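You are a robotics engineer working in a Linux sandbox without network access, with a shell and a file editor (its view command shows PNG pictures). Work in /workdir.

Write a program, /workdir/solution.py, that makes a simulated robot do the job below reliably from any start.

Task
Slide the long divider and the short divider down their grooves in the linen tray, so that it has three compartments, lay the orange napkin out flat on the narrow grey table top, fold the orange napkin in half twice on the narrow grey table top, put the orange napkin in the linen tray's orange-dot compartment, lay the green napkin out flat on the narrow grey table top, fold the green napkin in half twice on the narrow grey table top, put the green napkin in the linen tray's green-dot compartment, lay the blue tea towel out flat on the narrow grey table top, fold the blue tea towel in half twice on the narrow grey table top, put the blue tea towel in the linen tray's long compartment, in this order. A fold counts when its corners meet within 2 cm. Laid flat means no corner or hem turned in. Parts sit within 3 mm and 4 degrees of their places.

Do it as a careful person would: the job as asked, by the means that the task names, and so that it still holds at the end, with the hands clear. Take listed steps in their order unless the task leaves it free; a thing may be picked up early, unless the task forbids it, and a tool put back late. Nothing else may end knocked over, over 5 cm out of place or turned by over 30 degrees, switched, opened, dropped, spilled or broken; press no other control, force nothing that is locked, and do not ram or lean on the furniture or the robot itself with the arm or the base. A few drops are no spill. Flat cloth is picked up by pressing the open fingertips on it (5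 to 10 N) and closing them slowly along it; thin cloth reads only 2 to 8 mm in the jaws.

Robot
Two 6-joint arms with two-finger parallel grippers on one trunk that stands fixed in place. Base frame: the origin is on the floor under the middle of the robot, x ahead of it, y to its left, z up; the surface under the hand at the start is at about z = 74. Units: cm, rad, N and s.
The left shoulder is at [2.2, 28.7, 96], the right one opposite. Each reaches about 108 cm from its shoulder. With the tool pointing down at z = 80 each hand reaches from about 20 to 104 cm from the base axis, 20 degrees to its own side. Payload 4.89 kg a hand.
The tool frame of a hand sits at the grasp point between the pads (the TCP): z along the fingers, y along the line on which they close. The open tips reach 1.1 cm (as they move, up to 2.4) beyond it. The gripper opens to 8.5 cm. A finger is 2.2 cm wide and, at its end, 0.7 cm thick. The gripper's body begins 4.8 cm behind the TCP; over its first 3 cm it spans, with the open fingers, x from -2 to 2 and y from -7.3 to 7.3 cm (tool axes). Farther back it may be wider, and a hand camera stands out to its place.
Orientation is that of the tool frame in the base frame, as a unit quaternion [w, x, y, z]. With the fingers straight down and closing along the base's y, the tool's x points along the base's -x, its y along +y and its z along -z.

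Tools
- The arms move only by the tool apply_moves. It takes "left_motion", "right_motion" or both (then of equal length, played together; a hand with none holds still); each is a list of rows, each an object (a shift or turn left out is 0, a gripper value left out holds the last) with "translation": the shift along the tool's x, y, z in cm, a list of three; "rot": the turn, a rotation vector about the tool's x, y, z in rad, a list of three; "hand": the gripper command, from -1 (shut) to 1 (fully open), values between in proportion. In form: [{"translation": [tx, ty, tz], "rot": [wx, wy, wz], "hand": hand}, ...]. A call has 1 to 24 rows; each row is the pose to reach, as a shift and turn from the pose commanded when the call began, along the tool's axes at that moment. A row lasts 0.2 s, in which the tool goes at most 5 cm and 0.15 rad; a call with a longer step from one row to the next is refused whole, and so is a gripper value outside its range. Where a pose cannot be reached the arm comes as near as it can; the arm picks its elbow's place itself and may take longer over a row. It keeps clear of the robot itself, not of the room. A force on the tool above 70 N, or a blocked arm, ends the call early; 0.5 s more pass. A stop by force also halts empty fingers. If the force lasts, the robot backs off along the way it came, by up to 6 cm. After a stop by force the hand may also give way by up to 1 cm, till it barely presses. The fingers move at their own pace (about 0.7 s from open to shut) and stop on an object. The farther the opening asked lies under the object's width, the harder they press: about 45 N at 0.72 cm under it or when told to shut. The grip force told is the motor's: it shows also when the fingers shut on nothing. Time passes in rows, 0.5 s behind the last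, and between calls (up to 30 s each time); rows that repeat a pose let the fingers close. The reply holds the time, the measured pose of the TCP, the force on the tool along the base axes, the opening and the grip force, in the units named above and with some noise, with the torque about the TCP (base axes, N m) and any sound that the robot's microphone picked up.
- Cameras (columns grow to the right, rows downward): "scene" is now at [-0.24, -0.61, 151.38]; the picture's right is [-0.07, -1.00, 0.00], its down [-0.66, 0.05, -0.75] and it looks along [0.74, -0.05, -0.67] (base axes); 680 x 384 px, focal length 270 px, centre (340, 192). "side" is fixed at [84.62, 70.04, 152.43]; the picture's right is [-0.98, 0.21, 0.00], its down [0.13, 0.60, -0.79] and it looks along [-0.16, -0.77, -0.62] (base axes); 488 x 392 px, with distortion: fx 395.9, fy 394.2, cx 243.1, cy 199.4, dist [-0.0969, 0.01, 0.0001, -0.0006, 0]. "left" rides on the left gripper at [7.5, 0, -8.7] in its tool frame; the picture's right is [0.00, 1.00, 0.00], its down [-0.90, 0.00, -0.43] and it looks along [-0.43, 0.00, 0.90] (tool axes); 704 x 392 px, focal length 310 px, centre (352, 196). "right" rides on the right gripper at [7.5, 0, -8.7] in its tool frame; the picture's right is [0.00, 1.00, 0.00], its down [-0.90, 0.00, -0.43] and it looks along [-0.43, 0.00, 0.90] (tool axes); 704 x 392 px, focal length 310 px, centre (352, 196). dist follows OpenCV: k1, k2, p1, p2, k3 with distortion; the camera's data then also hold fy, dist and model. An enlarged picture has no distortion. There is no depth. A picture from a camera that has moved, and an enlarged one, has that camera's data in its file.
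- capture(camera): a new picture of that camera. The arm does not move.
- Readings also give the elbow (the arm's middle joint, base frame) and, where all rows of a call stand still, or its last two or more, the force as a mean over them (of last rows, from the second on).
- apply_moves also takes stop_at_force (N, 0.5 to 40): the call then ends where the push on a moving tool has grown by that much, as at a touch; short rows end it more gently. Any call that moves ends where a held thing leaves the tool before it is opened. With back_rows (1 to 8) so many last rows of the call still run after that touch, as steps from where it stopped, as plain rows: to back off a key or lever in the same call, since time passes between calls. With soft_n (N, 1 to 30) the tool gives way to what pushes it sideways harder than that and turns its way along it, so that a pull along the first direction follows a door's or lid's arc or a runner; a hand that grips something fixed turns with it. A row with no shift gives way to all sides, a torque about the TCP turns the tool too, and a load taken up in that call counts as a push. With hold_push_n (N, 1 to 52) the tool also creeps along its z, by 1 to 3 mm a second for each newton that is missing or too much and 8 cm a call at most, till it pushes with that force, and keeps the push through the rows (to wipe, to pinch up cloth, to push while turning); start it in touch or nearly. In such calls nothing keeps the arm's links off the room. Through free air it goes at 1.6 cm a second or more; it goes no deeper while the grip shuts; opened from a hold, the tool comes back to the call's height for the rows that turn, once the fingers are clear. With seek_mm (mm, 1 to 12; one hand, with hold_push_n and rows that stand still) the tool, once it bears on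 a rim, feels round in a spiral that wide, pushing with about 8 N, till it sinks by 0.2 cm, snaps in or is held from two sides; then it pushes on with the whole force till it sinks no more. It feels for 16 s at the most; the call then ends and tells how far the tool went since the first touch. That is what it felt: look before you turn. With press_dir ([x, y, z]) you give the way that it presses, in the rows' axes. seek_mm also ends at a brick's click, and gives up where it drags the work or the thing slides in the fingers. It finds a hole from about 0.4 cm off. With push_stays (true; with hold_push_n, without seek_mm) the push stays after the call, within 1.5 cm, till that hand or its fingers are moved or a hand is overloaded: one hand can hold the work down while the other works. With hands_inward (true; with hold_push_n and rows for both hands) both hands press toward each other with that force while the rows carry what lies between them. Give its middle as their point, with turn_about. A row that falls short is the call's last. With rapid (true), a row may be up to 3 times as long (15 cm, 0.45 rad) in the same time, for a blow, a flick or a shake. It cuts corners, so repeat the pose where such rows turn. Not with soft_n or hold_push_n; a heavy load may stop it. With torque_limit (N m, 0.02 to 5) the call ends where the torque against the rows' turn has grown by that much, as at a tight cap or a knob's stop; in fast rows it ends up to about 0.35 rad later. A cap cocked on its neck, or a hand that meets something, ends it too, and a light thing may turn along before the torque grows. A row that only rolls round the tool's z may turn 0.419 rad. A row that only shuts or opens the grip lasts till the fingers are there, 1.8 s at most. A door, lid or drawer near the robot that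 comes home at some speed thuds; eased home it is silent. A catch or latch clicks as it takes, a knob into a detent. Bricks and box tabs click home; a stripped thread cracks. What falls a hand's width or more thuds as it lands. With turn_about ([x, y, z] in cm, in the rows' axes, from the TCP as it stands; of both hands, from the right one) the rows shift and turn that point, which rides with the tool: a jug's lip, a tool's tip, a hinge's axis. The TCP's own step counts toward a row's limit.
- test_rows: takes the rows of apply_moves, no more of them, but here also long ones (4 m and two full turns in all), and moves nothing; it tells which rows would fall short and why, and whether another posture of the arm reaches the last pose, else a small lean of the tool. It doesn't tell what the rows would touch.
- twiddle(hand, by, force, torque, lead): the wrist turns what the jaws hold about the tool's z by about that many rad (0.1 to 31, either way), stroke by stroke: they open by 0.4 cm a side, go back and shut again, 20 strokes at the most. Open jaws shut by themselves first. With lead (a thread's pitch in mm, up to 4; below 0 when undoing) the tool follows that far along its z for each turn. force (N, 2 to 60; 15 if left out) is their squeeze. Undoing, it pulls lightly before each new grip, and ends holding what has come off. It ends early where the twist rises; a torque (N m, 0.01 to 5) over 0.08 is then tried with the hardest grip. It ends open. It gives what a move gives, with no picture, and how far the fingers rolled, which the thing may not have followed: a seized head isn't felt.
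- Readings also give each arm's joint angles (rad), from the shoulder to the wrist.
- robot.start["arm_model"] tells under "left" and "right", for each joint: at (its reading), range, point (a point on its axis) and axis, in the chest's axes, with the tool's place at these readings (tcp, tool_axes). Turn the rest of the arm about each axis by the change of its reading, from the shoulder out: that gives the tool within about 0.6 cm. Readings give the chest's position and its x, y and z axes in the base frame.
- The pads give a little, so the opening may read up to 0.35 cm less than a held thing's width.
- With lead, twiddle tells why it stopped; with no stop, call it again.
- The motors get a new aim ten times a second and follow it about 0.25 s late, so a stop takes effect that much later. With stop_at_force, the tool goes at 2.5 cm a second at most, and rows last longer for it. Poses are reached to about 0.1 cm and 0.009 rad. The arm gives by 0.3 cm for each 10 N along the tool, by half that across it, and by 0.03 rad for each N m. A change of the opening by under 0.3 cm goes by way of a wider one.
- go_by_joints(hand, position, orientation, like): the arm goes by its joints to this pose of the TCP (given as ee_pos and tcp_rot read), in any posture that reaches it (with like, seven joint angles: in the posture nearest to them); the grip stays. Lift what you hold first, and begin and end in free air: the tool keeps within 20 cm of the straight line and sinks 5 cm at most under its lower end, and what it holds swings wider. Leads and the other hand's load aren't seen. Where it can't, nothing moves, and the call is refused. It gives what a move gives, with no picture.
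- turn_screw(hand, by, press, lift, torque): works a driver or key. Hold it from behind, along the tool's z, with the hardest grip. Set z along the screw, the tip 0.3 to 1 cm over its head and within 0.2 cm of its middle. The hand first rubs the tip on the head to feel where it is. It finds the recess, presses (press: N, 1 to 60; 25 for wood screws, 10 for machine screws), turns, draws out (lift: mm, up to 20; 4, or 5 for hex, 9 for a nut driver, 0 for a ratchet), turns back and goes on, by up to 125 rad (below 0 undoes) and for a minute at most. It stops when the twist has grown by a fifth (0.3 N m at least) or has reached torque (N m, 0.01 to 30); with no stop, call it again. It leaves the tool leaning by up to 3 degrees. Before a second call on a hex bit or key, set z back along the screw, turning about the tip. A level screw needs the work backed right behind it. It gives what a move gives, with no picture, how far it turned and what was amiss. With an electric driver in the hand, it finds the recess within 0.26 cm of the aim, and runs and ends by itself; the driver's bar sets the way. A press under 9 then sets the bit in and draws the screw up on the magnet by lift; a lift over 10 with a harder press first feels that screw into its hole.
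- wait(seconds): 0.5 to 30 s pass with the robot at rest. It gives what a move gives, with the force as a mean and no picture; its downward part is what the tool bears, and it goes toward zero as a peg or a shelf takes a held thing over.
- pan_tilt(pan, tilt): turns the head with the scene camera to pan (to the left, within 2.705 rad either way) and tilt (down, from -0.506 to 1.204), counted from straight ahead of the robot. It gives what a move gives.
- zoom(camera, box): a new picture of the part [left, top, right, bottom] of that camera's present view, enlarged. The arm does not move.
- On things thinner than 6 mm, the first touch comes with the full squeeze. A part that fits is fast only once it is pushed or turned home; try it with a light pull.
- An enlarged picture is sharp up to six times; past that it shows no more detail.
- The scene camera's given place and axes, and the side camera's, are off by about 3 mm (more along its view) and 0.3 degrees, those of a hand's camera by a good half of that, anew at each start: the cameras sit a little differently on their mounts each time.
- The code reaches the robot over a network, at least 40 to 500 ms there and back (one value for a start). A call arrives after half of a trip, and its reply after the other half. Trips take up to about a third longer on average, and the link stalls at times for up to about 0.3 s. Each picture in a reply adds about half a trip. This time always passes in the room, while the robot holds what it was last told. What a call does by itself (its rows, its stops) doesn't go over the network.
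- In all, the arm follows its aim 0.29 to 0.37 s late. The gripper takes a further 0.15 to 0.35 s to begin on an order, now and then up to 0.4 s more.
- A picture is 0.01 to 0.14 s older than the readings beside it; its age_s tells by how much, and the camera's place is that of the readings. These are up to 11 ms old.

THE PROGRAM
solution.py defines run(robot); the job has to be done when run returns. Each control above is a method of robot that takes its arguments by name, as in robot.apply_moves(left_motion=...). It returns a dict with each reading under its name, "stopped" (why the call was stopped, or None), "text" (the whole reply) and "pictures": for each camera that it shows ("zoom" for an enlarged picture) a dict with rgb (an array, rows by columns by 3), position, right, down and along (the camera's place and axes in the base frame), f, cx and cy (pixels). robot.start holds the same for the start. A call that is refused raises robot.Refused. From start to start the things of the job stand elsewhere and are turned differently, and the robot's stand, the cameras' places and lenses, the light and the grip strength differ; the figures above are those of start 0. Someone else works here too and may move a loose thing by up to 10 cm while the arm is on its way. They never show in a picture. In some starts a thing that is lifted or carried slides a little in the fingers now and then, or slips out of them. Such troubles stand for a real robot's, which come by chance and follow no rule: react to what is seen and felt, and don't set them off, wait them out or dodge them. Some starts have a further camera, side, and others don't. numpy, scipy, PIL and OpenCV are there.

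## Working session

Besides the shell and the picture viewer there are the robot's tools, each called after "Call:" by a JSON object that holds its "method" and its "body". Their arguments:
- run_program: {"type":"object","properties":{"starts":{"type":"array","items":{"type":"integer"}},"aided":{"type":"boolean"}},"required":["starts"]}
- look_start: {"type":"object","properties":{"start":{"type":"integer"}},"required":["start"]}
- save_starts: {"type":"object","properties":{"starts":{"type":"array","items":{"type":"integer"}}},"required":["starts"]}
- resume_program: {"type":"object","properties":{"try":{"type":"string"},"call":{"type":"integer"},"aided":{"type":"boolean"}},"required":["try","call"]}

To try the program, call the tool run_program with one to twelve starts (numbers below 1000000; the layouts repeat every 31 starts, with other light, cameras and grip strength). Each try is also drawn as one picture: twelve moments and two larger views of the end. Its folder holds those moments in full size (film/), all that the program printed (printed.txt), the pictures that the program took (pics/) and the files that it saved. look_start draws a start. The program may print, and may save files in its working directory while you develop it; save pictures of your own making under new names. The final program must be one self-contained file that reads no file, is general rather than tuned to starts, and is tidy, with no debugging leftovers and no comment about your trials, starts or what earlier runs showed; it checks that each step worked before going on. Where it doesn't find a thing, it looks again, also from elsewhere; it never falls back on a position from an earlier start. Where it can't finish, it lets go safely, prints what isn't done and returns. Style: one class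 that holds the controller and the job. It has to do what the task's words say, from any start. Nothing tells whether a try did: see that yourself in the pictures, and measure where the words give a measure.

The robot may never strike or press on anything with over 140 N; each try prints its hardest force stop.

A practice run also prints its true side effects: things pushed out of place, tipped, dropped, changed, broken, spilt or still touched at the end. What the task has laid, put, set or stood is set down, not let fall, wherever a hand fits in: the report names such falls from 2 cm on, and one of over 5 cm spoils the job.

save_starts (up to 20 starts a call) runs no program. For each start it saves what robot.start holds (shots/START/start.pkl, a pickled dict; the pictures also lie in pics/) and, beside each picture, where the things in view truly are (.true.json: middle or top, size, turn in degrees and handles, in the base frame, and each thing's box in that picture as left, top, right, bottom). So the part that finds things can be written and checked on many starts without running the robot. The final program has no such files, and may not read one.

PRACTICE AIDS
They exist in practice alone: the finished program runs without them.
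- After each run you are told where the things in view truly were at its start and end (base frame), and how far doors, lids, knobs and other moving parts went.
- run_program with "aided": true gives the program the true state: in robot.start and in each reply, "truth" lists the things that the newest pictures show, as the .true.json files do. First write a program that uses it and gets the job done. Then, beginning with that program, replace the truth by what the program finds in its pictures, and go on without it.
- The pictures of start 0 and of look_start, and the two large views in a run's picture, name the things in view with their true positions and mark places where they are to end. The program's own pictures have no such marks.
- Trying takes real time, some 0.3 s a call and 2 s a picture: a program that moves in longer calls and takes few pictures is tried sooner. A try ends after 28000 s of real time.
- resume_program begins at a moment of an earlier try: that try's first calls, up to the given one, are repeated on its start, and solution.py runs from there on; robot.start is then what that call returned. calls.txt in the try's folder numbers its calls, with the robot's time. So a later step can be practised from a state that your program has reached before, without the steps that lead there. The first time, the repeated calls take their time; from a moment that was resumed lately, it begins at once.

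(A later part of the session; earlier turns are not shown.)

```bash
cd /workdir; for s in 9 1 7 3 10 17 13 14 12 19 24 11; do echo "== $s"; grep -E " tray |refit|PROBE|home|SOUND|seated|TRUTH|Error|Trouble|Refused" runs/023_start$s/log.txt | sed -E 's/^ *[0-9.]+ +[0-9]+ c[0-9]+ p[0-9]+ //' | cut -c1-100 | tr '\n' '|' ; echo; done
```

```text
== 9
tray [82.63, -55.99, 4.71] 0.97 [0.01, 0.02, 0.01] [0.12, 0.08, -0.11]|refit [-0.02, 0.01, -0.0] 0.8|PROBE None|home [0.0, -0.02, 0.47, 0.0, 0.0, -0.01] [0.2, 0.4, 0.3]|seated? [[1.0, 1.0], [0.0, 0.0]]|TRUTH True [[[82.6, -55.3, 77.0], -90.0, 0]]|refit [-0.01, 0.09, -0.0] 0.8|PROBE None|home [0.1, -0.09, 0.01, 0.0, 0.0, -0.0] [0.1, 0.3, 0.8]|seated? [[1.0, 1.0], [0.0, 0.12]]|TRUTH True [[[82.7, -46.6, 77.0], -180.0, 0]]|
== 1
tray [83.51, -62.52, 1.67] 0.99 [-0.01, 0.17, 0.3] [-0.11, 0.01, 0.13]|refit [-0.07, -0.02, -0.0] 0.79|PROBE [-0.48, -0.24, 0.08]|PROBE None|home [-0.05, -0.06, -0.0, 0.0, -0.0, -0.0] [-0.7, 0.4, 0.9]|seated? [[1.0, 1.0], [0.0, 0.0]]|TRUTH True [[[83.6, -63.3, 77.0], 96.0, 0]]|refit [0.0, 0.04, 0.0] 0.79|PROBE [-0.12, 0.16, 0.01]|PROBE [-0.66, -0.28, -0.05]|PROBE None|home [0.02, 0.06, -0.02, 0.0, 0.0, -0.0] [-3.0, 1.0, 8.1]|seated? [[1.0, 1.0], [0.0, 0.02]]|TRUTH True [[[84.4, -71.8, 77.0], -174.0, 0]]|
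== 7
tray [81.85, -59.86, 4.78] 0.98 [-0.13, 0.05, -0.52] [0.16, 0.23, 0.14]|refit [-0.01, -0.0, -0.0] 0.82|PROBE None|home [0.1, -0.02, 0.02, -0.0, -0.0, 0.0] [0.8, 0.0, 1.3]|seated? [[1.0, 1.0], [0.0, 0.0]]|TRUTH True [[[81.9, -59.2, 77.0], -86.0, 0]]|refit [0.01, 0.08, -0.0] 0.81|PROBE None|home [0.07, -0.14, 0.18, 0.0, -0.01, -0.01] [0.0, -2.5, 1.7]|seated? [[1.0, 1.0], [0.14, 0.53]]|TRUTH False [[[81.3, -50.6, 77.4], -176.0, 1]]|
== 3
tray [82.73, -62.4, 1.41] 0.98 [-0.09, -0.09, -0.05] [-0.02, 0.24, 0.21]|refit [0.02, -0.02, -0.0] 0.84|PROBE None|home [0.01, 0.07, 0.1, 0.0, 0.02, -0.0] [0.2, -0.4, 0.7]|seated? [[1.0, 1.0], [0.0, 0.0]]|TRUTH True [[[82.6, -63.0, 77.0], 81.0, 0]]|refit [0.02, 0.03, -0.0] 0.8|PROBE None|home [-0.02, -0.05, -0.02, 0.0, -0.0, -0.0] [-2.2, 0.0, 8.4]|seated? [[1.0, 1.0], [0.0, 0.11]]|TRUTH True [[[81.2, -71.8, 77.0], 171.0, 0]]|
== 10
tray [83.19, -55.68, 1.61] 0.95 [-0.02, -0.1, 0.04] [0.13, -0.03, 0.03]|refit [-0.02, -0.02, -0.0] 0.81|PROBE None|home [-0.13, -0.06, 0.08, -0.0, -0.02, 0.01] [1.7, 0.3, 1.3]|seated? [[1.0, 1.0], [0.0, 0.0]]|TRUTH True [[[83.2, -56.4, 77.0], 92.0, 0]]|refit [-0.06, -0.0, 0.0] 0.81|PROBE None|home [0.11, 0.14, -0.03, -0.0, -0.0, 0.0] [-3.2, -0.6, 9.6]|seated? [[1.0, 1.0], [0.0, 0.2]]|TRUTH True [[[83.6, -65.0, 77.0], -178.0, 0]]|
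== 17
tray [81.76, -58.04, 4.76] 0.99 [0.08, 0.08, 0.03] [0.22, 0.06, 0.08]|refit [-0.06, -0.02, -0.0] 0.81|PROBE None|home [-0.01, 0.0, 0.01, 0.0, 0.0, 0.0] [0.0, 0.1, 2.2]|seated? [[1.0, 1.0], [0.0, 0.0]]|TRUTH True [[[81.7, -57.3, 77.0], -87.0, 0]]|refit [-0.01, 0.0, -0.0] 0.79|PROBE None|home [-0.08, 0.1, 0.0, 0.0, 0.0, 0.0] [0.0, 0.2, 1.0]|seated? [[1.0, 1.0], [0.0, 0.11]]|TRUTH True [[[81.2, -48.6, 77.0], -177.0, 0]]|
== 13
tray [82.3, -59.13, 4.69] 0.98 [0.06, -0.04, 0.02] [0.13, -0.08, -0.11]|refit [-0.04, 0.01, -0.0] 0.82|PROBE None|home [0.05, -0.04, 0.02, 0.0, 0.0, 0.0] [-0.6, 0.8, 1.4]|seated? [[1.0, 1.0], [0.0, 0.0]]|TRUTH True [[[82.3, -58.5, 77.0], -91.0, 0]]|refit [0.01, 0.04, -0.0] 0.8|PROBE [-0.48, 0.14, -0.03]|PROBE None|home [-0.03, -0.15, -0.01, 0.0, 0.0, -0.0] [-0.7, 0.1, 1.2]|seated? [[1.0, 1.0], [0.0, 0.11]]|TRUTH True [[[82.5, -49.7, 77.0], 179.0, 0]]|
== 14
tray [83.17, -60.2, 3.24] 0.98 [-0.02, 0.22, -0.4] [0.05, 0.05, 0.29]|refit [-0.02, 0.08, -0.0] 0.73|PROBE None|home [0.03, -0.05, -0.01, 0.0, 0.0, -0.0] [0.3, -0.2, -0.4]|seated? [[1.0, 1.0], [0.0, 0.0]]|TRUTH True [[[83.9, -60.2, 77.0], -174.0, 0]]|refit [-0.12, 0.0, -0.0] 0.71|PROBE None|home [-0.05, -0.1, -0.01, 0.0, 0.0, -0.0] [-2.2, 4.1, 7.7]|seated? [[1.0, 1.0], [0.0, 0.11]]|TRUTH True [[[92.5, -59.4, 77.0], -84.0, 0]]|
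== 12
tray [84.55, -71.99, 4.88] 0.98 [0.09, 0.27, -0.24] [-0.15, -0.12, 0.11]|refit [-0.06, -0.04, -0.0] 0.75|PROBE None|home [0.07, 0.04, 0.31, 0.0, -0.0, 0.0] [-1.0, 1.7, 2.7]|seated? [[0.45, 1.0], [0.4, 1.0]]|TRUTH False [[[82.5, -74.8, 77.6], -172.0, 90]]|refit [0.01, 0.03, -0.0] 0.71|PROBE [-0.3, 0.23, -0.04]|PROBE [-0.48, 0.23, -0.01]|PROBE [-0.48, 0.25, 0.04]|PROBE [-0.3, 0.15, 0.0]|PROBE [-0.3, 0.17, -0.04]|    raise Trouble(f"the fingers met the {divider.name}")|<run_path>.Trouble: the fingers met the short divider|
== 19
tray [85.76, -57.34, 4.73] 0.96 [-0.15, -0.04, 0.21] [-0.01, -0.09, 0.09]|refit [-0.06, -0.02, 0.0] 0.8|PROBE None|home [-0.04, 0.08, -0.02, 0.0, -0.03, 0.0] [-0.8, -0.8, 2.6]|seated? [[1.0, 1.0], [0.0, 0.0]]|TRUTH True [[[85.7, -56.6, 77.0], -89.0, 0]]|refit [-0.02, 0.01, 0.0] 0.8|PROBE None|home [0.14, -0.04, -0.08, 0.01, -0.0, -0.0] [-1.4, 0.2, 0.9]|seated? [[1.0, 1.0], [0.0, 0.13]]|TRUTH True [[[85.8, -48.0, 77.0], -179.0, 0]]|
== 24
tray [80.86, -72.82, 4.72] 0.99 [-0.1, 0.11, -0.15] [0.01, 0.17, 0.18]|refit [0.01, -0.04, -0.0] 0.8|PROBE [-0.48, 0.28, 0.07]|PROBE None|home [0.2, 0.05, -0.03, -0.0, 0.0, 0.0] [-0.5, -0.7, 1.4]|seated? [[1.0, 1.0], [0.0, 0.0]]|TRUTH True [[[81.0, -72.1, 77.0], -90.0, 0]]|refit [0.02, -0.0, -0.0] 0.8|PROBE None|home [-0.03, 0.03, -0.01, -0.0, 0.0, 0.01] [-1.0, -0.1, 1.0]|seated? [[1.0, 1.0], [0.0, 0.11]]|TRUTH True [[[80.8, -63.4, 77.0], 0.0, 0]]|
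== 11
tray [83.75, -66.29, 6.18] 0.97 [0.05, 0.22, 0.42] [-0.19, -0.08, 0.18]|refit [0.02, 0.09, 0.0] 0.8|PROBE None|home [0.01, 0.02, 0.09, 0.0, -0.0, 0.0] [-1.0, 0.2, 2.1]|seated? [[1.0, 1.0], [0.0, 0.0]]|TRUTH True [[[83.0, -66.2, 77.0], -6.0, 0]]|refit [-0.04, -0.01, -0.0] 0.78|PROBE None|home [-0.03, 0.08, -0.0, 0.0, -0.0, 0.0] [-0.5, -1.0, 0.9]|seated? [[1.0, 1.0], [0.0, 0.11]]|TRUTH True [[[74.3, -65.2, 77.0], -96.0, 0]]|
```

```bash
cd /workdir && ls && wc -l src/*.py && ls runs | tail -50
```

```text
build.sh
dev
old
pics
runs
shots
solution.py
src
start0
   198 src/a_head.py
   200 src/a_view.py
   170 src/a_xcloth.py
   152 src/b_motion.py
    68 src/base0.py
   141 src/base1.py
   254 src/c_rigid.py
   246 src/d_cloth.py
    24 src/e1.py
    67 src/e10.py
    36 src/e11.py
    89 src/e12.py
    21 src/e13.py
    15 src/e14.py
    32 src/e2.py
    74 src/e3.py
    19 src/e4.py
    18 src/e5.py
    93 src/e6.py
   121 src/e7.py
   114 src/e8.py
    35 src/e9.py
    79 src/z_dev.py
  2266 total
019_start0
019_start1
019_start11
019_start13
019_start14
019_start16
019_start2
019_start3
019_start4
019_start5
019_start6
019_start8
020_start0
020_start1
020_start11
020_start13
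020_start14
020_start16
020_start2
020_start3
020_start4
020_start5
020_start6
020_start8
021_start0
021_start4
022_start0
022_start1
022_start11
022_start13
022_start14
022_start16
022_start2
022_start3
022_start4
022_start5
022_start6
022_start8
023_start1
023_start10
023_start11
023_start12
023_start13
023_start14
023_start17
023_start19
023_start24
023_start3
023_start7
023_start9
```

```bash
cd /workdir && cat src/a_head.py src/a_view.py
```

```text
"""Fits the dividers into the linen tray, then flattens, folds and stows three cloths.

Lengths are in cm and angles in rad, in the robot's base frame. A hand's pose is the array
[x, y, z, yaw, lean_x, lean_y]: the place of the shut finger tips, the turn about the vertical,
and the way and angle by which the fingers lean from straight down.
"""
from collections import namedtuple
from itertools import combinations, product

import cv2
import numpy as np
from scipy import ndimage
from scipy.optimize import least_squares
from scipy.spatial.transform import Rotation

HANDS = ("left", "right")
SIDE = {"left": 1, "right": -1}
OTHER = {"left": "right", "right": "left"}

TABLE_Z = 74.0
TIP = 2.4                     # from the TCP to the shut finger tips
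OPEN = 8.5
TOOL_DOWN = np.diag([-1.0, 1.0, -1.0])
CAMERA_AT = np.array([7.5, 0.0, -8.7])
ARM_BASE = {hand: np.array([6.0, 42.0 * SIDE[hand], 96.0]) for hand in HANDS}
UPPER_ARM, FOREARM, WRIST_OFFSET, WRIST_LINK, HAND_LENGTH = 42.5, 39.2, 13.4, 10.0, 26.6
MAX_STRETCH = 79.5            # from the shoulder to the end of the forearm
MAX_ROLL = 2.85               # of the last joint
REST = {hand: np.array([50.0, 32.0 * SIDE[hand], 105.0, 0, 0, 0]) for hand in HANDS}

TRAY_SIZE, TRAY_FLOOR_Z, TRAY_RIM_Z = (38.0, 36.8), 74.6, 79.0
DOTS = {"orange": (-9.45, 8.95), "green": (-9.45, -8.95)}        # in the tray's frame
STAND_SIZE, STAND_FLOOR_Z = (5.4, 15.0), 74.5
DIVIDER_HEIGHT, DIVIDER_CHAMFER, DIVIDER_GRIP = 4.8, 0.45, 3.2
DIVIDER_TOP_Z = STAND_FLOOR_Z + DIVIDER_HEIGHT
# seat and rest, a place for a new grip, are in the tray's frame; it looks alike when turned by period
Divider = namedtuple("Divider", "name size ribbed period seat rest")
DIVIDERS = (Divider("long divider", (0.6, 35.0), True, 2 * np.pi, (-0.4, 0, 0), (0, 0, 0.55)),
            Divider("short divider", (0.6, 17.3), False, np.pi, (-9.45, 0, np.pi / 2), (6, 0, 0)))
Cloth = namedtuple("Cloth", "name colour size compartment")        # compartment: in the tray's frame
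CLOTHS = (Cloth("orange napkin", "orange", (27.3, 27.3), DOTS["orange"]),
          Cloth("green napkin", "green", (27.3, 27.3), DOTS["green"]),
          Cloth("blue tea towel", "blue", (30.0, 44.0), (9.05, 0.0)))
TABLE_FRONT, TABLE_BACK = 61.0, 105.6
PINCH_GAP, PINCH_DEPTH = 4.5, 3.2     # the opening, and how much of a cloth's edge it takes
OVERHANG, HEM_GRIP_X = 3.2, 60.2      # a hem juts out over the table's front, where it is gripped


class Trouble(Exception):
    """A step did not work out."""


# ---------------------------------------------------------------- geometry

def wrap(angle, period=2 * np.pi):
    return (angle + period / 2) % period - period / 2


def norm(vector):
    return np.linalg.norm(vector, axis=-1)


def unit(vector):
    vector = np.asarray(vector, float)
    return vector / np.maximum(norm(vector), 1e-9)[..., None]


def heading(angle):
    return np.array([np.cos(angle), np.sin(angle)])


def bearing(vector):
    return np.arctan2(vector[..., 1], vector[..., 0])


def cross2(a, b):
    return a[..., 0] * b[..., 1] - a[..., 1] * b[..., 0]


def at_height(points, z):
    points = np.asarray(points, float)[..., :2]
    return np.concatenate([points, np.broadcast_to(z, points.shape[:-1])[..., None]], -1)


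def placed(place, points):
    """Points given in the frame of a thing at place = (x, y, yaw), in the base frame."""
    points = np.array(points, float)
    c, s = heading(place[2])
    points[..., :2] = points[..., :2] @ np.array([[c, s], [-s, c]]) + place[:2]
    return points


def compose(place, inner):
    """The place in the base frame of a thing whose place is `inner` in another thing's frame."""
    return np.append(placed(place, inner[:2]), place[2] + inner[2])


def rectangle(length, width):
    return np.array([[1, 1], [-1, 1], [-1, -1], [1, -1]]) * [length / 2, width / 2]


def pose(xy, z, yaw=0.0, lean=(0.0, 0.0)):
    return np.array([xy[0], xy[1], z, yaw, lean[0], lean[1]], float)


def shifted(poses, dx=0.0, dy=0.0, dz=0.0):
    return poses + np.array([dx, dy, dz, 0, 0, 0])


def tool_axes(poses):
    """Rotation matrices of the tool frame."""
    poses = np.asarray(poses, float)
    zero = np.zeros_like(poses[..., 0])
    lean = Rotation.from_rotvec(np.stack([poses[..., 5], -poses[..., 4], zero], -1))
    turn = Rotation.from_rotvec(np.stack([zero, zero, poses[..., 3]], -1))
    return (lean * turn).as_matrix() @ TOOL_DOWN


def pose_of(hand, tcp, axes):
    """The pose of a hand whose tool frame has this origin and these axes."""
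    along = axes[:, 2]
    lean = unit(along[:2]) * np.arctan2(norm(along[:2]), -along[2])
    turn = Rotation.from_rotvec([-lean[1], lean[0], 0]).as_matrix() @ axes @ TOOL_DOWN
    tips = tcp + TIP * along
    outward = arm_bearing(hand, tips - HAND_LENGTH * along)
    return pose(tips, tips[2], outward + wrap(bearing(turn[:, 0]) - outward), lean)


def arm_bearing(hand, wrist):
    """The direction of the upright plane in which the arm lies with its wrist there."""
    offset = np.asarray(wrist)[..., :2] - ARM_BASE[hand][:2]
    return bearing(offset) + SIDE[hand] * np.arcsin(np.minimum(1, WRIST_OFFSET / norm(offset)))


Arm = namedtuple("Arm", "axes wrist link outward sideways stretch roll")


def arm_at(hand, poses):
    """How the arm stands at these poses."""
    axes = tool_axes(poses)
    wrist = poses[..., :3] - HAND_LENGTH * axes[..., 2]
    angle = arm_bearing(hand, wrist)
    outward = at_height(np.moveaxis(heading(angle), 0, -1), 0.0)
    sideways = np.cross([0, 0, 1], outward)
    link = unit(np.cross(axes[..., 2], sideways))
    end = wrist - WRIST_LINK * link - ARM_BASE[hand]
    stretch = np.hypot((end * outward).sum(-1), end[..., 2])
    roll = np.arctan2((link * axes[..., 1]).sum(-1), -(link * axes[..., 0]).sum(-1))
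    rough = angle - poses[..., 3]
    return Arm(axes, wrist, link, outward, sideways * SIDE[hand], stretch, rough + wrap(roll - rough))


def within_reach(hand, poses):
    """These poses, with the fingers leaning outward wherever the arm would fall short."""
    poses = np.array(poses, float)
    for _ in range(12):
        excess = np.maximum(arm_at(hand, poses).stretch - MAX_STRETCH, 0)
        if np.all(excess < 0.1):
            break
        away = unit(poses[..., :2] - ARM_BASE[hand][:2])
        poses[..., 4:] += away * np.minimum(excess / 25, 0.2)[..., None]
    return poses


def handy_yaw(hand, xy, yaw, period=2 * np.pi):
    """The equivalent of this yaw that rolls the wrist least."""
    outward = arm_bearing(hand, xy)
    return outward + wrap(yaw - outward, period)


def arm_spheres(hand, poses, gap):
    """Centres and radii of spheres that cover the hand, the wrist and the forearm."""
    arm = arm_at(hand, poses)
    parts = [(7.5, 0, -11.1, 2.7), (4.5, 0, -14, 2.0), (0, 0, -11.5, 3.8), (0, 0, -15.5, 4.2),
             (0, 0, -20, 4.3), (0, 0, -25, 5.5), (0, 0, -29, 5.5)]
    for side in (1, -1):
        parts += [(0, side * (gap / 2 + 0.4), -1.3, 1.2), (0, side * (gap / 2 + 1.2), -4.5, 1.5),
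                  (0, side * (4.4 + 0.11 * gap), -9, 2.1)]
    parts = np.array(parts)
    centres = poses[..., None, :3] + parts[:, :3] @ np.swapaxes(arm.axes, -1, -2)
    joint = arm.wrist - WRIST_LINK * arm.link
    end = joint + WRIST_OFFSET * arm.sideways
    span = unit(end - ARM_BASE[hand])
    upward = np.cross(span, arm.sideways * SIDE[hand])
    bend = np.arccos(np.clip((arm.stretch ** 2 + FOREARM ** 2 - UPPER_ARM ** 2)
                             / (2 * arm.stretch * FOREARM), -1, 1))[..., None]
    to_elbow = np.sin(bend) * upward - np.cos(bend) * span
    links = [joint + 4 * arm.link, joint - 2 * arm.link, (joint + end) / 2, end]
    links += [end + k * to_elbow for k in (7, 14, 21, 28)]
    return (np.concatenate([centres, np.stack(links, -2)], -2),
            np.concatenate([parts[:, 3], [5.5] * 4, [4.8] * 4]))


def arm_clearance(left, right, gap=OPEN):
    """The least distance between the two arms at these poses."""
    (a, a_radii), (b, b_radii) = arm_spheres("left", left, gap), arm_spheres("right", right, gap)
    return (norm(a[..., None, :] - b[..., None, :, :]) - a_radii[:, None] - b_radii).min((-1, -2))



# ---------------------------------------------------------------- pictures

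COLOURS = {                   # ranges of hue and saturation
    "wood": ((29, 66), (0.24, 0.8)),
    "brown": ((8, 29), (0.22, 0.64)),
    "orange": ((8, 30.5), (0.42, 1.0)),
    "green": ((85, 165), (0.22, 1.0)),
    "blue": ((207, 250), (0.28, 1.0)),
}


def white_balance(rgb):
    """Channel gains that turn the nearly grey parts of a picture grey."""
    pixels = rgb[::3, ::3].reshape(-1, 3).astype(np.float32)
    pixels = pixels[(pixels.min(1) > 50) & (pixels.max(1) < 235)]
    gains = np.ones(3, np.float32)
    for limit in (0.3, 0.12):
        greys = pixels * gains
        greys = greys[greys.min(1) > (1 - limit) * greys.max(1)]
        if len(greys) > 100:
            gains /= np.median(greys / greys.mean(1, keepdims=True), 0)
    return gains


class View:
    """A picture with its camera. `mount` corrects the camera's place (a shift and a turn)."""

    def __init__(self, picture, white, mount):
        self.rgb = picture["rgb"].astype(np.float32) * white / 255
        smooth = cv2.GaussianBlur(self.rgb, (0, 0), 0.7)
        self.hue, self.saturation, self.value = cv2.split(cv2.cvtColor(smooth, cv2.COLOR_RGB2HSV))
        red, green, blue = cv2.split(smooth)
        self.chroma = np.maximum([red - green, (red + green) / 2 - blue], 0)
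        self.focal = picture["f"]
        self.centre = np.array([picture["cx"], picture["cy"]]) - 0.5
        self.told_position = np.array(picture["position"], float)
        self.told_axes = np.array([picture[k] for k in ("right", "down", "along")], float).T
        self.clear = np.ones(self.hue.shape, bool)
        self.correct(mount)

    def correct(self, mount):
        self.position = self.told_position + self.told_axes @ mount[:3]
        self.axes = self.told_axes @ Rotation.from_rotvec(mount[3:]).as_matrix()

    def project(self, points):
        local = (np.asarray(points) - self.position) @ self.axes
        return self.centre + self.focal * local[..., :2] / np.maximum(local[..., 2:], 1e-3)

    def rays(self, pixels):
        return unit(at_height((np.asarray(pixels) - self.centre) / self.focal, 1.0) @ self.axes.T)

    def on_plane(self, pixels, z):
        rays = self.rays(pixels)
        return self.position[:2] + rays[..., :2] * (z - self.position[2]) / np.minimum(rays[..., 2:], -1e-3)

    def sample(self, image, pixels, outside=0.0):
        coordinates = np.moveaxis(np.asarray(pixels)[..., ::-1], -1, 0)
        return ndimage.map_coordinates(np.asarray(image, np.float32), coordinates, order=1, cval=outside)

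    def sees(self, points):
        return self.sample(self.clear, self.project(points)) > 0.5

    def mask(self, colour):
        (hue_from, hue_to), (least, most) = COLOURS[colour]
        return ((self.hue >= hue_from) & (self.hue <= hue_to) & (self.value > 0.08)
                & (self.saturation >= least) & (self.saturation <= most))

    def share(self, colour, points):
        """The share of these points that shows this colour."""
        return self.sample(self.mask(colour), self.project(points)).mean()

    def hide_fingers(self):
        """Marks where a hand camera's own open fingers cover the picture."""
        rays = (np.stack(np.indices(self.hue.shape)[::-1], -1) - self.centre) / self.focal
        across, down = abs(rays[..., 0]), rays[..., 1]
        self.clear &= (across < 0.33) | (down < np.clip(0.13 + 0.75 * (across - 0.45), 0.13, 0.42))

    def hide_spheres(self, centres, radii):
        rays = self.rays(np.stack(np.indices(self.hue.shape)[::-1], -1))
        for offset, radius in zip(centres - self.position, radii):
            self.clear &= rays @ offset < np.sqrt(max(offset @ offset - radius ** 2, 0))


# ---------------------------------------------------------------- finding rigid things

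CELL = 0.25                   # of the maps of the table
MAP_ORIGIN = np.array([52.0, -110.0])
MAP = np.stack(np.meshgrid(np.arange(240), np.arange(640), indexing="ij"), -1) * CELL + MAP_ORIGIN


def beyond(place, size, points):
    """How far points lie outside a rectangle; below zero inside it."""
    local = placed([0, 0, -place[2]], np.asarray(points)[..., :2] - place[:2])
    return (abs(local) - np.array(size[:2]) / 2).max(-1)


def colour_map(views, colour, z):
    """For each cell of the map, how well the views agree that it has this colour at height z."""
    points = at_height(MAP, z)
    total, count = np.full(MAP.shape[:2], 0.0005), np.full(MAP.shape[:2], 0.001)
    for view in views:
        seen = view.sees(points)
        total += seen * view.sample(view.mask(colour), view.project(points))
        count += seen
    return (total / count).astype(np.float32)


def match_rectangle(image, size, margin, step):
    """The place where a rectangle stands out best from its surroundings in a map, and how well."""
    half = int((np.hypot(*size[:2]) / 2 + margin + 2) / CELL)
    points = np.stack(np.mgrid[-half:half + 1, -half:half + 1], -1) * CELL
    best = (-np.inf, None)
    for yaw in np.arange(0, np.pi, step):
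        distance = beyond(np.array([0, 0, yaw]), size, points)
        inside = (distance < 0.05) & (distance > -3)
        outside = (distance > margin) & (distance < margin + 1.5)
        kernel = (inside / inside.sum() - outside / outside.sum()).astype(np.float32)
        scores = cv2.filter2D(image, -1, kernel, borderType=cv2.BORDER_REPLICATE)
        cell = np.unravel_index(scores.argmax(), scores.shape)
        if scores[cell] > best[0]:
            best = (scores[cell], np.append(MAP[cell], yaw))
    return best[1], best[0]


def box_outline(view, place, size, low, high):
    """Points on the edges that bound a box in a view, and the edges' directions, in its frame."""
    corners = rectangle(*size)
    camera = placed([0, 0, -place[2]], view.position[:2] - place[:2])
    points, directions = [], []
    for start, end in zip(corners, np.roll(corners, -1, 0)):
        count = max(int(norm(end - start)), 5)
        along = start + np.linspace(0, 1, count + 4)[2:-2, None] * (end - start)
        points.append(at_height(along, high if cross2(end - start, camera - start) > 0 else low))
        directions.append(at_height(np.tile(unit(end - start), (count, 1)), 0.0))
    return np.concatenate(points), np.concatenate(directions)


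def find_edges(view, points, directions, reach):
    """The strongest changes of colour within `reach` cm across an anticlockwise outline; a change
    from a woody colour to a paler one counts most. Returns which points have one, its pixels,
    and the outline's normals in the picture."""
    pixels = view.project(points)
    normals = unit(view.project(points + 0.1 * directions) - pixels)[:, ::-1] * [-1, 1]
    scale = view.focal / norm(points - view.position)
    offsets = np.linspace(-1, 1, 61) * (reach * scale[:, None] + 2)
    lines = pixels[:, None] + offsets[..., None] * normals[:, None]
    profiles = np.stack([view.sample(channel, lines, np.nan) for channel in view.chroma], -1)
    changes = np.nan_to_num(np.gradient(profiles, axis=1)) / np.diff(offsets)[:, :1, None]
    slopes = norm(changes) * np.where(changes @ [1, 0.5] < 0, 1, 0.3)
    peak = slopes.max(1, keepdims=True)
    near = abs(offsets - np.take_along_axis(offsets, slopes.argmax(1)[:, None], 1)) < 2
    weights = np.maximum(slopes - 0.5 * peak, 0) * near + 1e-12
    found = (peak[:, 0] > 0.012) & (view.sample(view.clear, lines).min(1) > 0.5)
    shift = (weights * offsets).sum(1) / weights.sum(1)
    return found, (pixels + shift[:, None] * normals)[found], normals[found]


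def fit_box(views, place, size, low, high, reaches, slack=0.02, mount=None):
    """Refines a box's place on its edges in the views, and with it the camera's mount if one is
    given. Its size may be off by about `slack`. Returns place, size and the share of seen edges that fit."""
    def misses(values):
        result = []
        for view, points, pixels, normals in edges:
            if mount is not None:
                view.correct(values[5:])
            model = placed(values, points * [*values[3:5], 1])
            result.append(((view.project(model) - pixels) * normals).sum(1))
        return np.concatenate(result + [(values - expected) / spread[:len(values)]])

    spread = np.array([100, 100, 100, slack, slack, 0.2, 0.2, 0.3, 0.004, 0.004, 0.004])
    values = np.array([*place, *size, *([] if mount is None else mount)], float)
    expected = np.where(np.arange(len(values)) < 5, values, 0)
    for reach in reaches:
        edges, total = [], 0
        for view in views:
            points, directions = box_outline(view, values, values[3:5], low, high)
            found, pixels, normals = find_edges(view, placed(values, points),
                                                placed([0, 0, values[2]], directions), reach)
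            edges.append((view, points[found] / [*values[3:5], 1], pixels, normals))
            total += view.sees(placed(values, points)).sum()
        values = least_squares(misses, values, loss="cauchy", f_scale=0.3 + 3 * reach, x_scale="jac").x
    fitting = (abs(misses(values)[:-len(values)]) < 1.2).sum() / max(total, 20)
    if mount is not None:
        mount[:] = values[5:]
    return values[:3], values[3:5], fitting


def centre_between_ends(view, place, length, z):
    """Measures both ends of a thin strip along its y. Returns its place and its length."""
    ends = []
    for side in (1, -1):
        points = at_height(placed(place, np.linspace([-0.15, length / 2], [0.15, length / 2], 5) * side), z)
        directions = at_height(np.tile(-side * heading(place[2]), (5, 1)), 0.0)
        found, pixels, _ = find_edges(view, points, directions, 1.3)
        if not found.any():
            return place, 0.0
        ends.append(np.median((view.on_plane(pixels, z) - place[:2]) @ heading(place[2] + np.pi / 2)))
    return compose(place, (0, np.mean(ends), 0)), ends[0] - ends[1]
```

```bash
cd /workdir && cat src/a_xcloth.py src/b_motion.py
```

```text
# ---------------------------------------------------------------- finding cloth

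Spot = namedtuple("Spot", "xy inward")                 # a point of a cloth's outline
Hold = namedtuple("Hold", "score spots hem")           # two spots to lift a cloth by


def map_coordinates(points):
    return np.moveaxis((np.asarray(points)[..., :2] - MAP_ORIGIN) / CELL, -1, 0)


class Shape:
    """A cloth's outline on the table."""
    STEP = 0.25

    def __init__(self, views, colour, z=TABLE_Z + 0.3):
        self.views = views
        image = ndimage.gaussian_filter(colour_map(views, colour, z), 0.6)
        solid = (image > 0.62) & (MAP[..., 0] < TABLE_BACK + 2)
        labels, count = ndimage.label(ndimage.binary_opening(solid, np.ones((5, 5))))
        sizes = np.bincount(labels.ravel())[1:] * CELL ** 2
        if not count or sizes.max() < 45:
            raise Trouble(f"no {colour} cloth is in sight")
        core = labels == 1 + sizes.argmax()
        self.mask = ndimage.binary_fill_holes(ndimage.binary_dilation(core, iterations=12, mask=solid))
        self.area = self.mask.sum() * CELL ** 2
        self.centre = MAP[self.mask].mean(0)
        contours = cv2.findContours(self.mask.astype(np.uint8), cv2.RETR_EXTERNAL, cv2.CHAIN_APPROX_NONE)[0]
        ring = max(contours, key=len)[:, 0, ::-1] * CELL + MAP_ORIGIN
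        ring = ndimage.gaussian_filter1d(ring, 0.8, axis=0, mode="wrap")
        if cross2(ring, np.roll(ring, -1, 0)).sum() < 0:
            ring = ring[::-1]
        ring = np.vstack([ring, ring[:1]])
        run = np.concatenate([[0], np.cumsum(norm(np.diff(ring, axis=0)))])
        marks = np.arange(0, run[-1], self.STEP)
        self.outline = np.stack([np.interp(marks, run, column) for column in ring.T], -1)

    def angles(self, reach):
        """At each point of the outline, the inner angle at this scale and the outward direction."""
        steps = round(reach / self.STEP)
        ahead = unit(np.roll(self.outline, -steps, 0) - self.outline)
        behind = unit(np.roll(self.outline, steps, 0) - self.outline)
        angle = (bearing(behind) - bearing(ahead)) % (2 * np.pi)
        return angle, bearing(ahead) + angle / 2 + np.pi

    def tips(self):
        """The outline's pointed places: index -> how much each is like a corner of the cloth."""
        close, middle, wide = (self.angles(reach)[0] for reach in (1.0, 2.0, 4.0))
        angle = (close + middle + wide) / 3
        lowest = ndimage.minimum_filter1d(angle, 25, mode="wrap")
        likeness = np.exp(-(np.maximum(close - 2.0, 0) / 0.3) ** 2 - ((middle - 1.7) / 0.5) ** 2
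                          - ((wide - 1.6) / 0.8) ** 2)
        return {k: likeness[k] for k in np.flatnonzero((angle == lowest) & (angle < 2.65))}

    def stretch(self, first, last):
        """The outline from one index anticlockwise to another."""
        return np.roll(self.outline, -first, 0)[:(last - first) % len(self.outline) + 1]

    def swerve(self, first, last):
        """How far the outline strays from the straight line between two indices; dents count less."""
        points = self.stretch(first, last)
        offsets = cross2(points - points[0], unit(points[-1] - points[0]))
        return max(offsets.max(), -0.6 * offsets.min())

    def holds(self, longest, laid):
        """Pairs of spots to lift the cloth by, best first. Best are two corners joined by a hem.
        If the cloth has been laid away from the robot, its corners are the tips that trailed."""
        count, tips = len(self.outline), self.tips()
        outward = self.angles(2.0)[1]
        depth = self.outline[:, 0].max() - self.outline[:, 0]
        worth = {k: 0.1 + 0.3 * likeness for k, likeness in tips.items()}
        if laid:
            trailing = np.clip(depth / depth.max() * 1.8 - 0.3, 0, 1) * np.clip(1.0 - np.cos(outward), 0, 1.4) / 1.4
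            worth = {k: (0.1 + trailing[k]) * (0.4 + 0.6 * likeness) for k, likeness in tips.items()}
        pairs = list(combinations(tips, 2))
        for k, way in product(tips, (1, -1)):
            ends = [(k + way * steps) % count for steps in range(52, round(longest / self.STEP), 8)]
            pairs += [(k, end) for end in ends if self.swerve(*(k, end)[::way]) < 0.9][-1::-3]
        holds = []
        for pair in pairs:
            first, last = sorted(pair)
            if last - first > count / 2:
                first, last = last, first
            chord = self.outline[last] - self.outline[first]
            if not 13 < norm(chord) < longest + 2.5:
                continue
            span, swerve = min(norm(chord) / longest, 1), self.swerve(first, last)
            score, spots = span, []
            for k, way in ((first, 1), (last, -1)):
                hem = self.outline[(k + way * 32) % count] - self.outline[k]
                aligned = np.clip(1.35 - abs(wrap(bearing(hem) - bearing(way * chord))) / 0.6, 0, 1)
                score += worth.get(k, 0) * (0.3 - 0.9 * tips.get(k, 0) * laid * (1 - aligned) + aligned * (0.4 + 1.5 * span))
                if aligned > 0.8 and tips.get(k, 1) > 0.6:
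                    inset = np.clip((TABLE_FRONT + 1.2 - self.outline[k, 0]) / max(unit(hem)[0], 0.5), 1.3, 6)
                    spots.append(Spot(self.outline[k] + inset * unit(hem), bearing(way * hem) + np.pi / 2))
                else:
                    spots.append(Spot(self.outline[k], outward[k] + np.pi))
            whole = swerve < 1.0 and min(tips.get(k, 0) for k in pair) > 0.5 and norm(chord) > longest - 3
            holds.append(Hold(score, spots, self.outline[[first, last]] if whole else None))
        return sorted(holds, key=lambda hold: -hold.score)

    def leading_point(self, direction):
        """The point well inside the cloth and on the table that lies farthest in this direction."""
        inside = ndimage.distance_transform_edt(self.mask & (MAP[..., 0] > TABLE_FRONT) & (MAP[..., 0] < 97))
        points = MAP[inside >= min(3 / CELL, inside.max())] - self.centre
        return self.centre + points[(points @ unit(direction) - 0.7 * abs(cross2(points, unit(direction)))).argmax()]

    def covers(self, points):
        return ndimage.map_coordinates(self.mask, map_coordinates(points), order=0)

    def box(self):
        """The place and size of the smallest rectangle round the cloth, its x nearest to the base's."""
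        centre, size, angle = cv2.minAreaRect(self.outline.astype(np.float32))
        quarters = round(angle / 90)
        return np.array([*centre, np.radians(angle - 90 * quarters)]), np.roll(size, quarters) + CELL

    def corners(self):
        place, size = self.box()
        return placed(place, rectangle(*size))

    def corner_gaps(self):
        return norm(self.corners()[:, None] - self.outline).min(1)

    def is_flat(self, size):
        """Whether the outline is the whole rectangle of a cloth of this size."""
        found = self.box()[1]
        return (np.all(np.sort(found) > np.sort(size) - 1.3) and self.area > 0.94 * found.prod()
                and self.corner_gaps().max() < 1.3)

    def cloth_corners(self):
        """The outline's own corners: far left, near left, near right, far right."""
        place = self.box()[0]
        diagonals = placed([0, 0, place[2]], rectangle(1, 1))
        return self.outline[(self.outline @ diagonals.T).argmax(0)] + 0.35 * diagonals


def hanging_length(view, colour, hands):
    """How far a cloth hangs down from these hand poses, or None where it is not seen."""
    x, y, z = np.mean(hands, 0)[:3]
    across, down = np.meshgrid(np.arange(-26, 26, 0.4), np.arange(2, 56, 0.4))
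    points = np.stack([np.full_like(down, x), y + across, z - down], -1)
    labels, count = ndimage.label(view.sample(view.mask(colour), view.project(points)) > 0.5)
    sizes = np.bincount(labels.ravel())[1:]
    return down[labels == 1 + sizes.argmax()].max() if count and sizes.max() > 300 else None


def tip_rise(gap):
    """How much shorter the fingers are at this opening than when shut."""
    return 5.68 - np.sqrt(32.66 - (gap / 2 - 0.6) ** 2)


def pinch_pose(hand, spot, depth=PINCH_DEPTH, thickness=0.1):
    """The pose with one finger on a cloth's edge and the other beside it on the table."""
    inward = heading(spot.inward)
    middle = spot.xy + inward * (depth - PINCH_GAP / 2)
    return pose(middle, TABLE_Z, handy_yaw(hand, middle, spot.inward + np.pi / 2, np.pi),
                inward * (thickness + 0.08) / PINCH_GAP)


def fold_route(start, end, z):
    """The poses along which an edge is turned over without dragging the cloth, but for the last."""
    whole = norm(end[:2] - start[:2])
    route = []
    for run, height in ((0.5, 2.2), (whole / 2 - 2.5, whole / 2 - 0.5), (whole / 2 + 1.5, whole / 2 - 1),
                        (whole - 3, 4.0)):
        route.append(start + (end - start) * run / whole)
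        route[-1][2] = z + height
        route[-1][3:] = start[3:] + (end - start)[3:] * min(1.7 * run / whole, 1)
    return route

class LinenJob:
    """The controller and the job."""

    def __init__(self, robot):
        self.robot = robot
        self.readings = robot.start
        self.white = {name: white_balance(picture["rgb"])
                      for name, picture in robot.start["pictures"].items()}
        self.mount = {name: np.zeros(6) for name in self.white}
        self.tray = None

    # ------------------------------------------------------------ moving

    def command(self, name, **arguments):
        reply = getattr(self.robot, name)(**arguments)
        if "left_ee_pos" in reply:
            self.readings = reply
        return reply

    def tool_frame(self, hand):
        axes = Rotation.from_quat(np.roll(self.readings[hand + "_tcp_rot"], -1)).as_matrix()
        return np.array(self.readings[hand + "_ee_pos"], float), axes

    def where(self, hand):
        return pose_of(hand, *self.tool_frame(hand))

    def gap(self, hand):
        return self.readings[hand + "_finger_gap"]

    def force(self, hand):
        return np.array(self.readings.get(hand + "_mean force", self.readings[hand + "_contact_force"]))

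    def rows(self, hand, poses, gaps):
        """Rows of apply_moves through these poses, from where the hand is now."""
        origin, start = self.tool_frame(hand)
        axes = tool_axes(poses)
        shifts = (poses[:, :3] - TIP * axes[:, :, 2] - origin) @ start
        turns = Rotation.from_matrix(start.T @ axes)
        rows, shift, turn = [], np.zeros(3), Rotation.identity()
        for k, gap in enumerate(gaps):
            step, twist = shifts[k] - shift, (turn.inv() * turns[k]).as_rotvec()
            shift = shift + unit(step) * min(norm(step), 4.97)
            turn = turn * Rotation.from_rotvec(unit(twist) * min(norm(twist), 0.149))
            rows.append({"translation": shift.round(4).tolist(), "rot": turn.as_rotvec().round(5).tolist()})
            if gap is not None:
                rows[-1]["hand"] = float(np.clip(2 * gap / OPEN - 1, -1, 1))
        return rows

    def play(self, tracks, **options):
        """Plays tracks, hand -> (poses, gaps). Returns why they were stopped, or None."""
        count = max(len(poses) for poses, _ in tracks.values())
        for first in range(0, count, 24):
            part = slice(first, first + 24)
            motions = {hand + "_motion": self.rows(hand, np.array(poses)[part], gaps[part])
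                       for hand, (poses, gaps) in tracks.items()}
            stopped = self.command("apply_moves", **motions, **options)["stopped"]
            if stopped:
                return stopped
        return None

    def plan(self, routes, speed):
        """Tracks of equal length through routes, hand -> waypoints; a waypoint is a pose, or
        (pose, gap). The hands reach their k-th waypoints together, at `speed` cm/s at most."""
        last = {hand: self.where(hand) for hand in routes}
        tracks = {hand: ([], []) for hand in routes}
        fine = np.linspace(0, 1, 21)
        for k in range(max(map(len, routes.values()))):
            legs, cost = {}, np.full(len(fine) - 1, 1e-6)
            for hand, route in routes.items():
                waypoint = route[min(k, len(route) - 1)]
                goal, gap = waypoint if isinstance(waypoint, tuple) else (waypoint, None)
                leg = within_reach(hand, last[hand] + fine[:, None] * (goal - last[hand]))
                axes = tool_axes(leg)
                turns = Rotation.from_matrix(np.swapaxes(axes[:-1], 1, 2) @ axes[1:]).magnitude()
                steps = norm(np.diff(leg[:, :3] - TIP * axes[:, :, 2], axis=0))
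                cost = np.max([cost, steps / (0.2 * speed), turns / 0.145], axis=0)
                legs[hand], last[hand] = (leg, gap), goal
            spent = np.concatenate([[0], np.cumsum(cost)])
            marks = np.linspace(0, spent[-1], int(np.ceil(spent[-1])) + 1)[1:]
            for hand, (leg, gap) in legs.items():
                tracks[hand][0].extend(np.array([np.interp(marks, spent, column) for column in leg.T]).T)
                tracks[hand][1].extend([gap] * len(marks))
        return tracks

    def clearance(self, tracks):
        """The least distance between the arms along these tracks."""
        poses = [np.array(tracks[hand][0]) if hand in tracks else self.where(hand) for hand in HANDS]
        gaps = [self.gap(hand) for hand in HANDS]
        gaps += [gap for _, wanted in tracks.values() for gap in wanted if gap is not None]
        return arm_clearance(*poses, max(gaps)).min()

    def move(self, speed=24.0, **routes):
        """Moves the hands through free air; raises Trouble where they do not get there."""
        tracks = self.plan(routes, speed)
        now = arm_clearance(self.where("left"), self.where("right"))
        if self.clearance(tracks) < min(0.0, now - 0.5):
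            raise Trouble("the arms would meet")
        stopped = self.play(tracks)
        if stopped:
            raise Trouble(stopped)
        for hand, (poses, _) in tracks.items():
            if norm(self.where(hand)[:3] - poses[-1][:3]) > 2:
                raise Trouble(f"the {hand} hand fell short")

    def feel(self, hand, goal, force, speed=2.5):
        """Moves a hand toward a pose till it meets this force. Returns whether it did."""
        return bool(self.play(self.plan({hand: [goal]}, speed), stop_at_force=force))

    def set_gap(self, gap, *hands):
        self.play({hand: ([self.where(hand)], [gap]) for hand in hands})

    def grip(self, *hands):
        """Shuts the fingers and waits till they press."""
        self.set_gap(0, *hands)
        for _ in range(4):
            if min(self.readings[hand + "_grip_force"] for hand in hands) > 15:
                break
            self.command("wait", seconds=0.5)

    def rise(self, z, *hands):
        self.move(**{hand: [shifted(self.where(hand), dz=max(z - self.where(hand)[2], 0))]
                     for hand in hands})

    # ------------------------------------------------------------ looking

    def look(self, hand):
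        """A view from a hand's camera, with the fingers and the other arm marked as in the way."""
        picture = self.command("capture", camera=hand)["pictures"][hand]
        view = View(picture, self.white[hand], self.mount[hand])
        view.hide_fingers()
        view.hide_spheres(*arm_spheres(OTHER[hand], self.where(OTHER[hand]), OPEN))
        return view

    def look_ahead(self):
        """A view from the head."""
        picture = self.command("capture", camera="scene")["pictures"]["scene"]
        return View(picture, self.white["scene"], self.mount["scene"])

    def look_at(self, hand, target, height, yaw=0.0, slant=0.3):
        self.move(**{hand: [(self.viewpoint(hand, target, height, yaw, slant), OPEN)]})
        return self.look(hand)

    def look_closely(self, camera, box):
        picture = self.command("zoom", camera=camera, box=[int(v) for v in box])["pictures"]["zoom"]
        return View(picture, self.white[camera], self.mount[camera])

    @staticmethod
    def viewpoint(hand, target, height, yaw, slant=0.3):
        """The pose from which the hand's camera sees a point of the table `slant` ahead."""
        camera = np.asarray(target[:2]) - heading(yaw) * height * np.tan(slant)
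        return pose(camera + heading(yaw) * CAMERA_AT[0], TABLE_Z + height + CAMERA_AT[2] - TIP, yaw)
```

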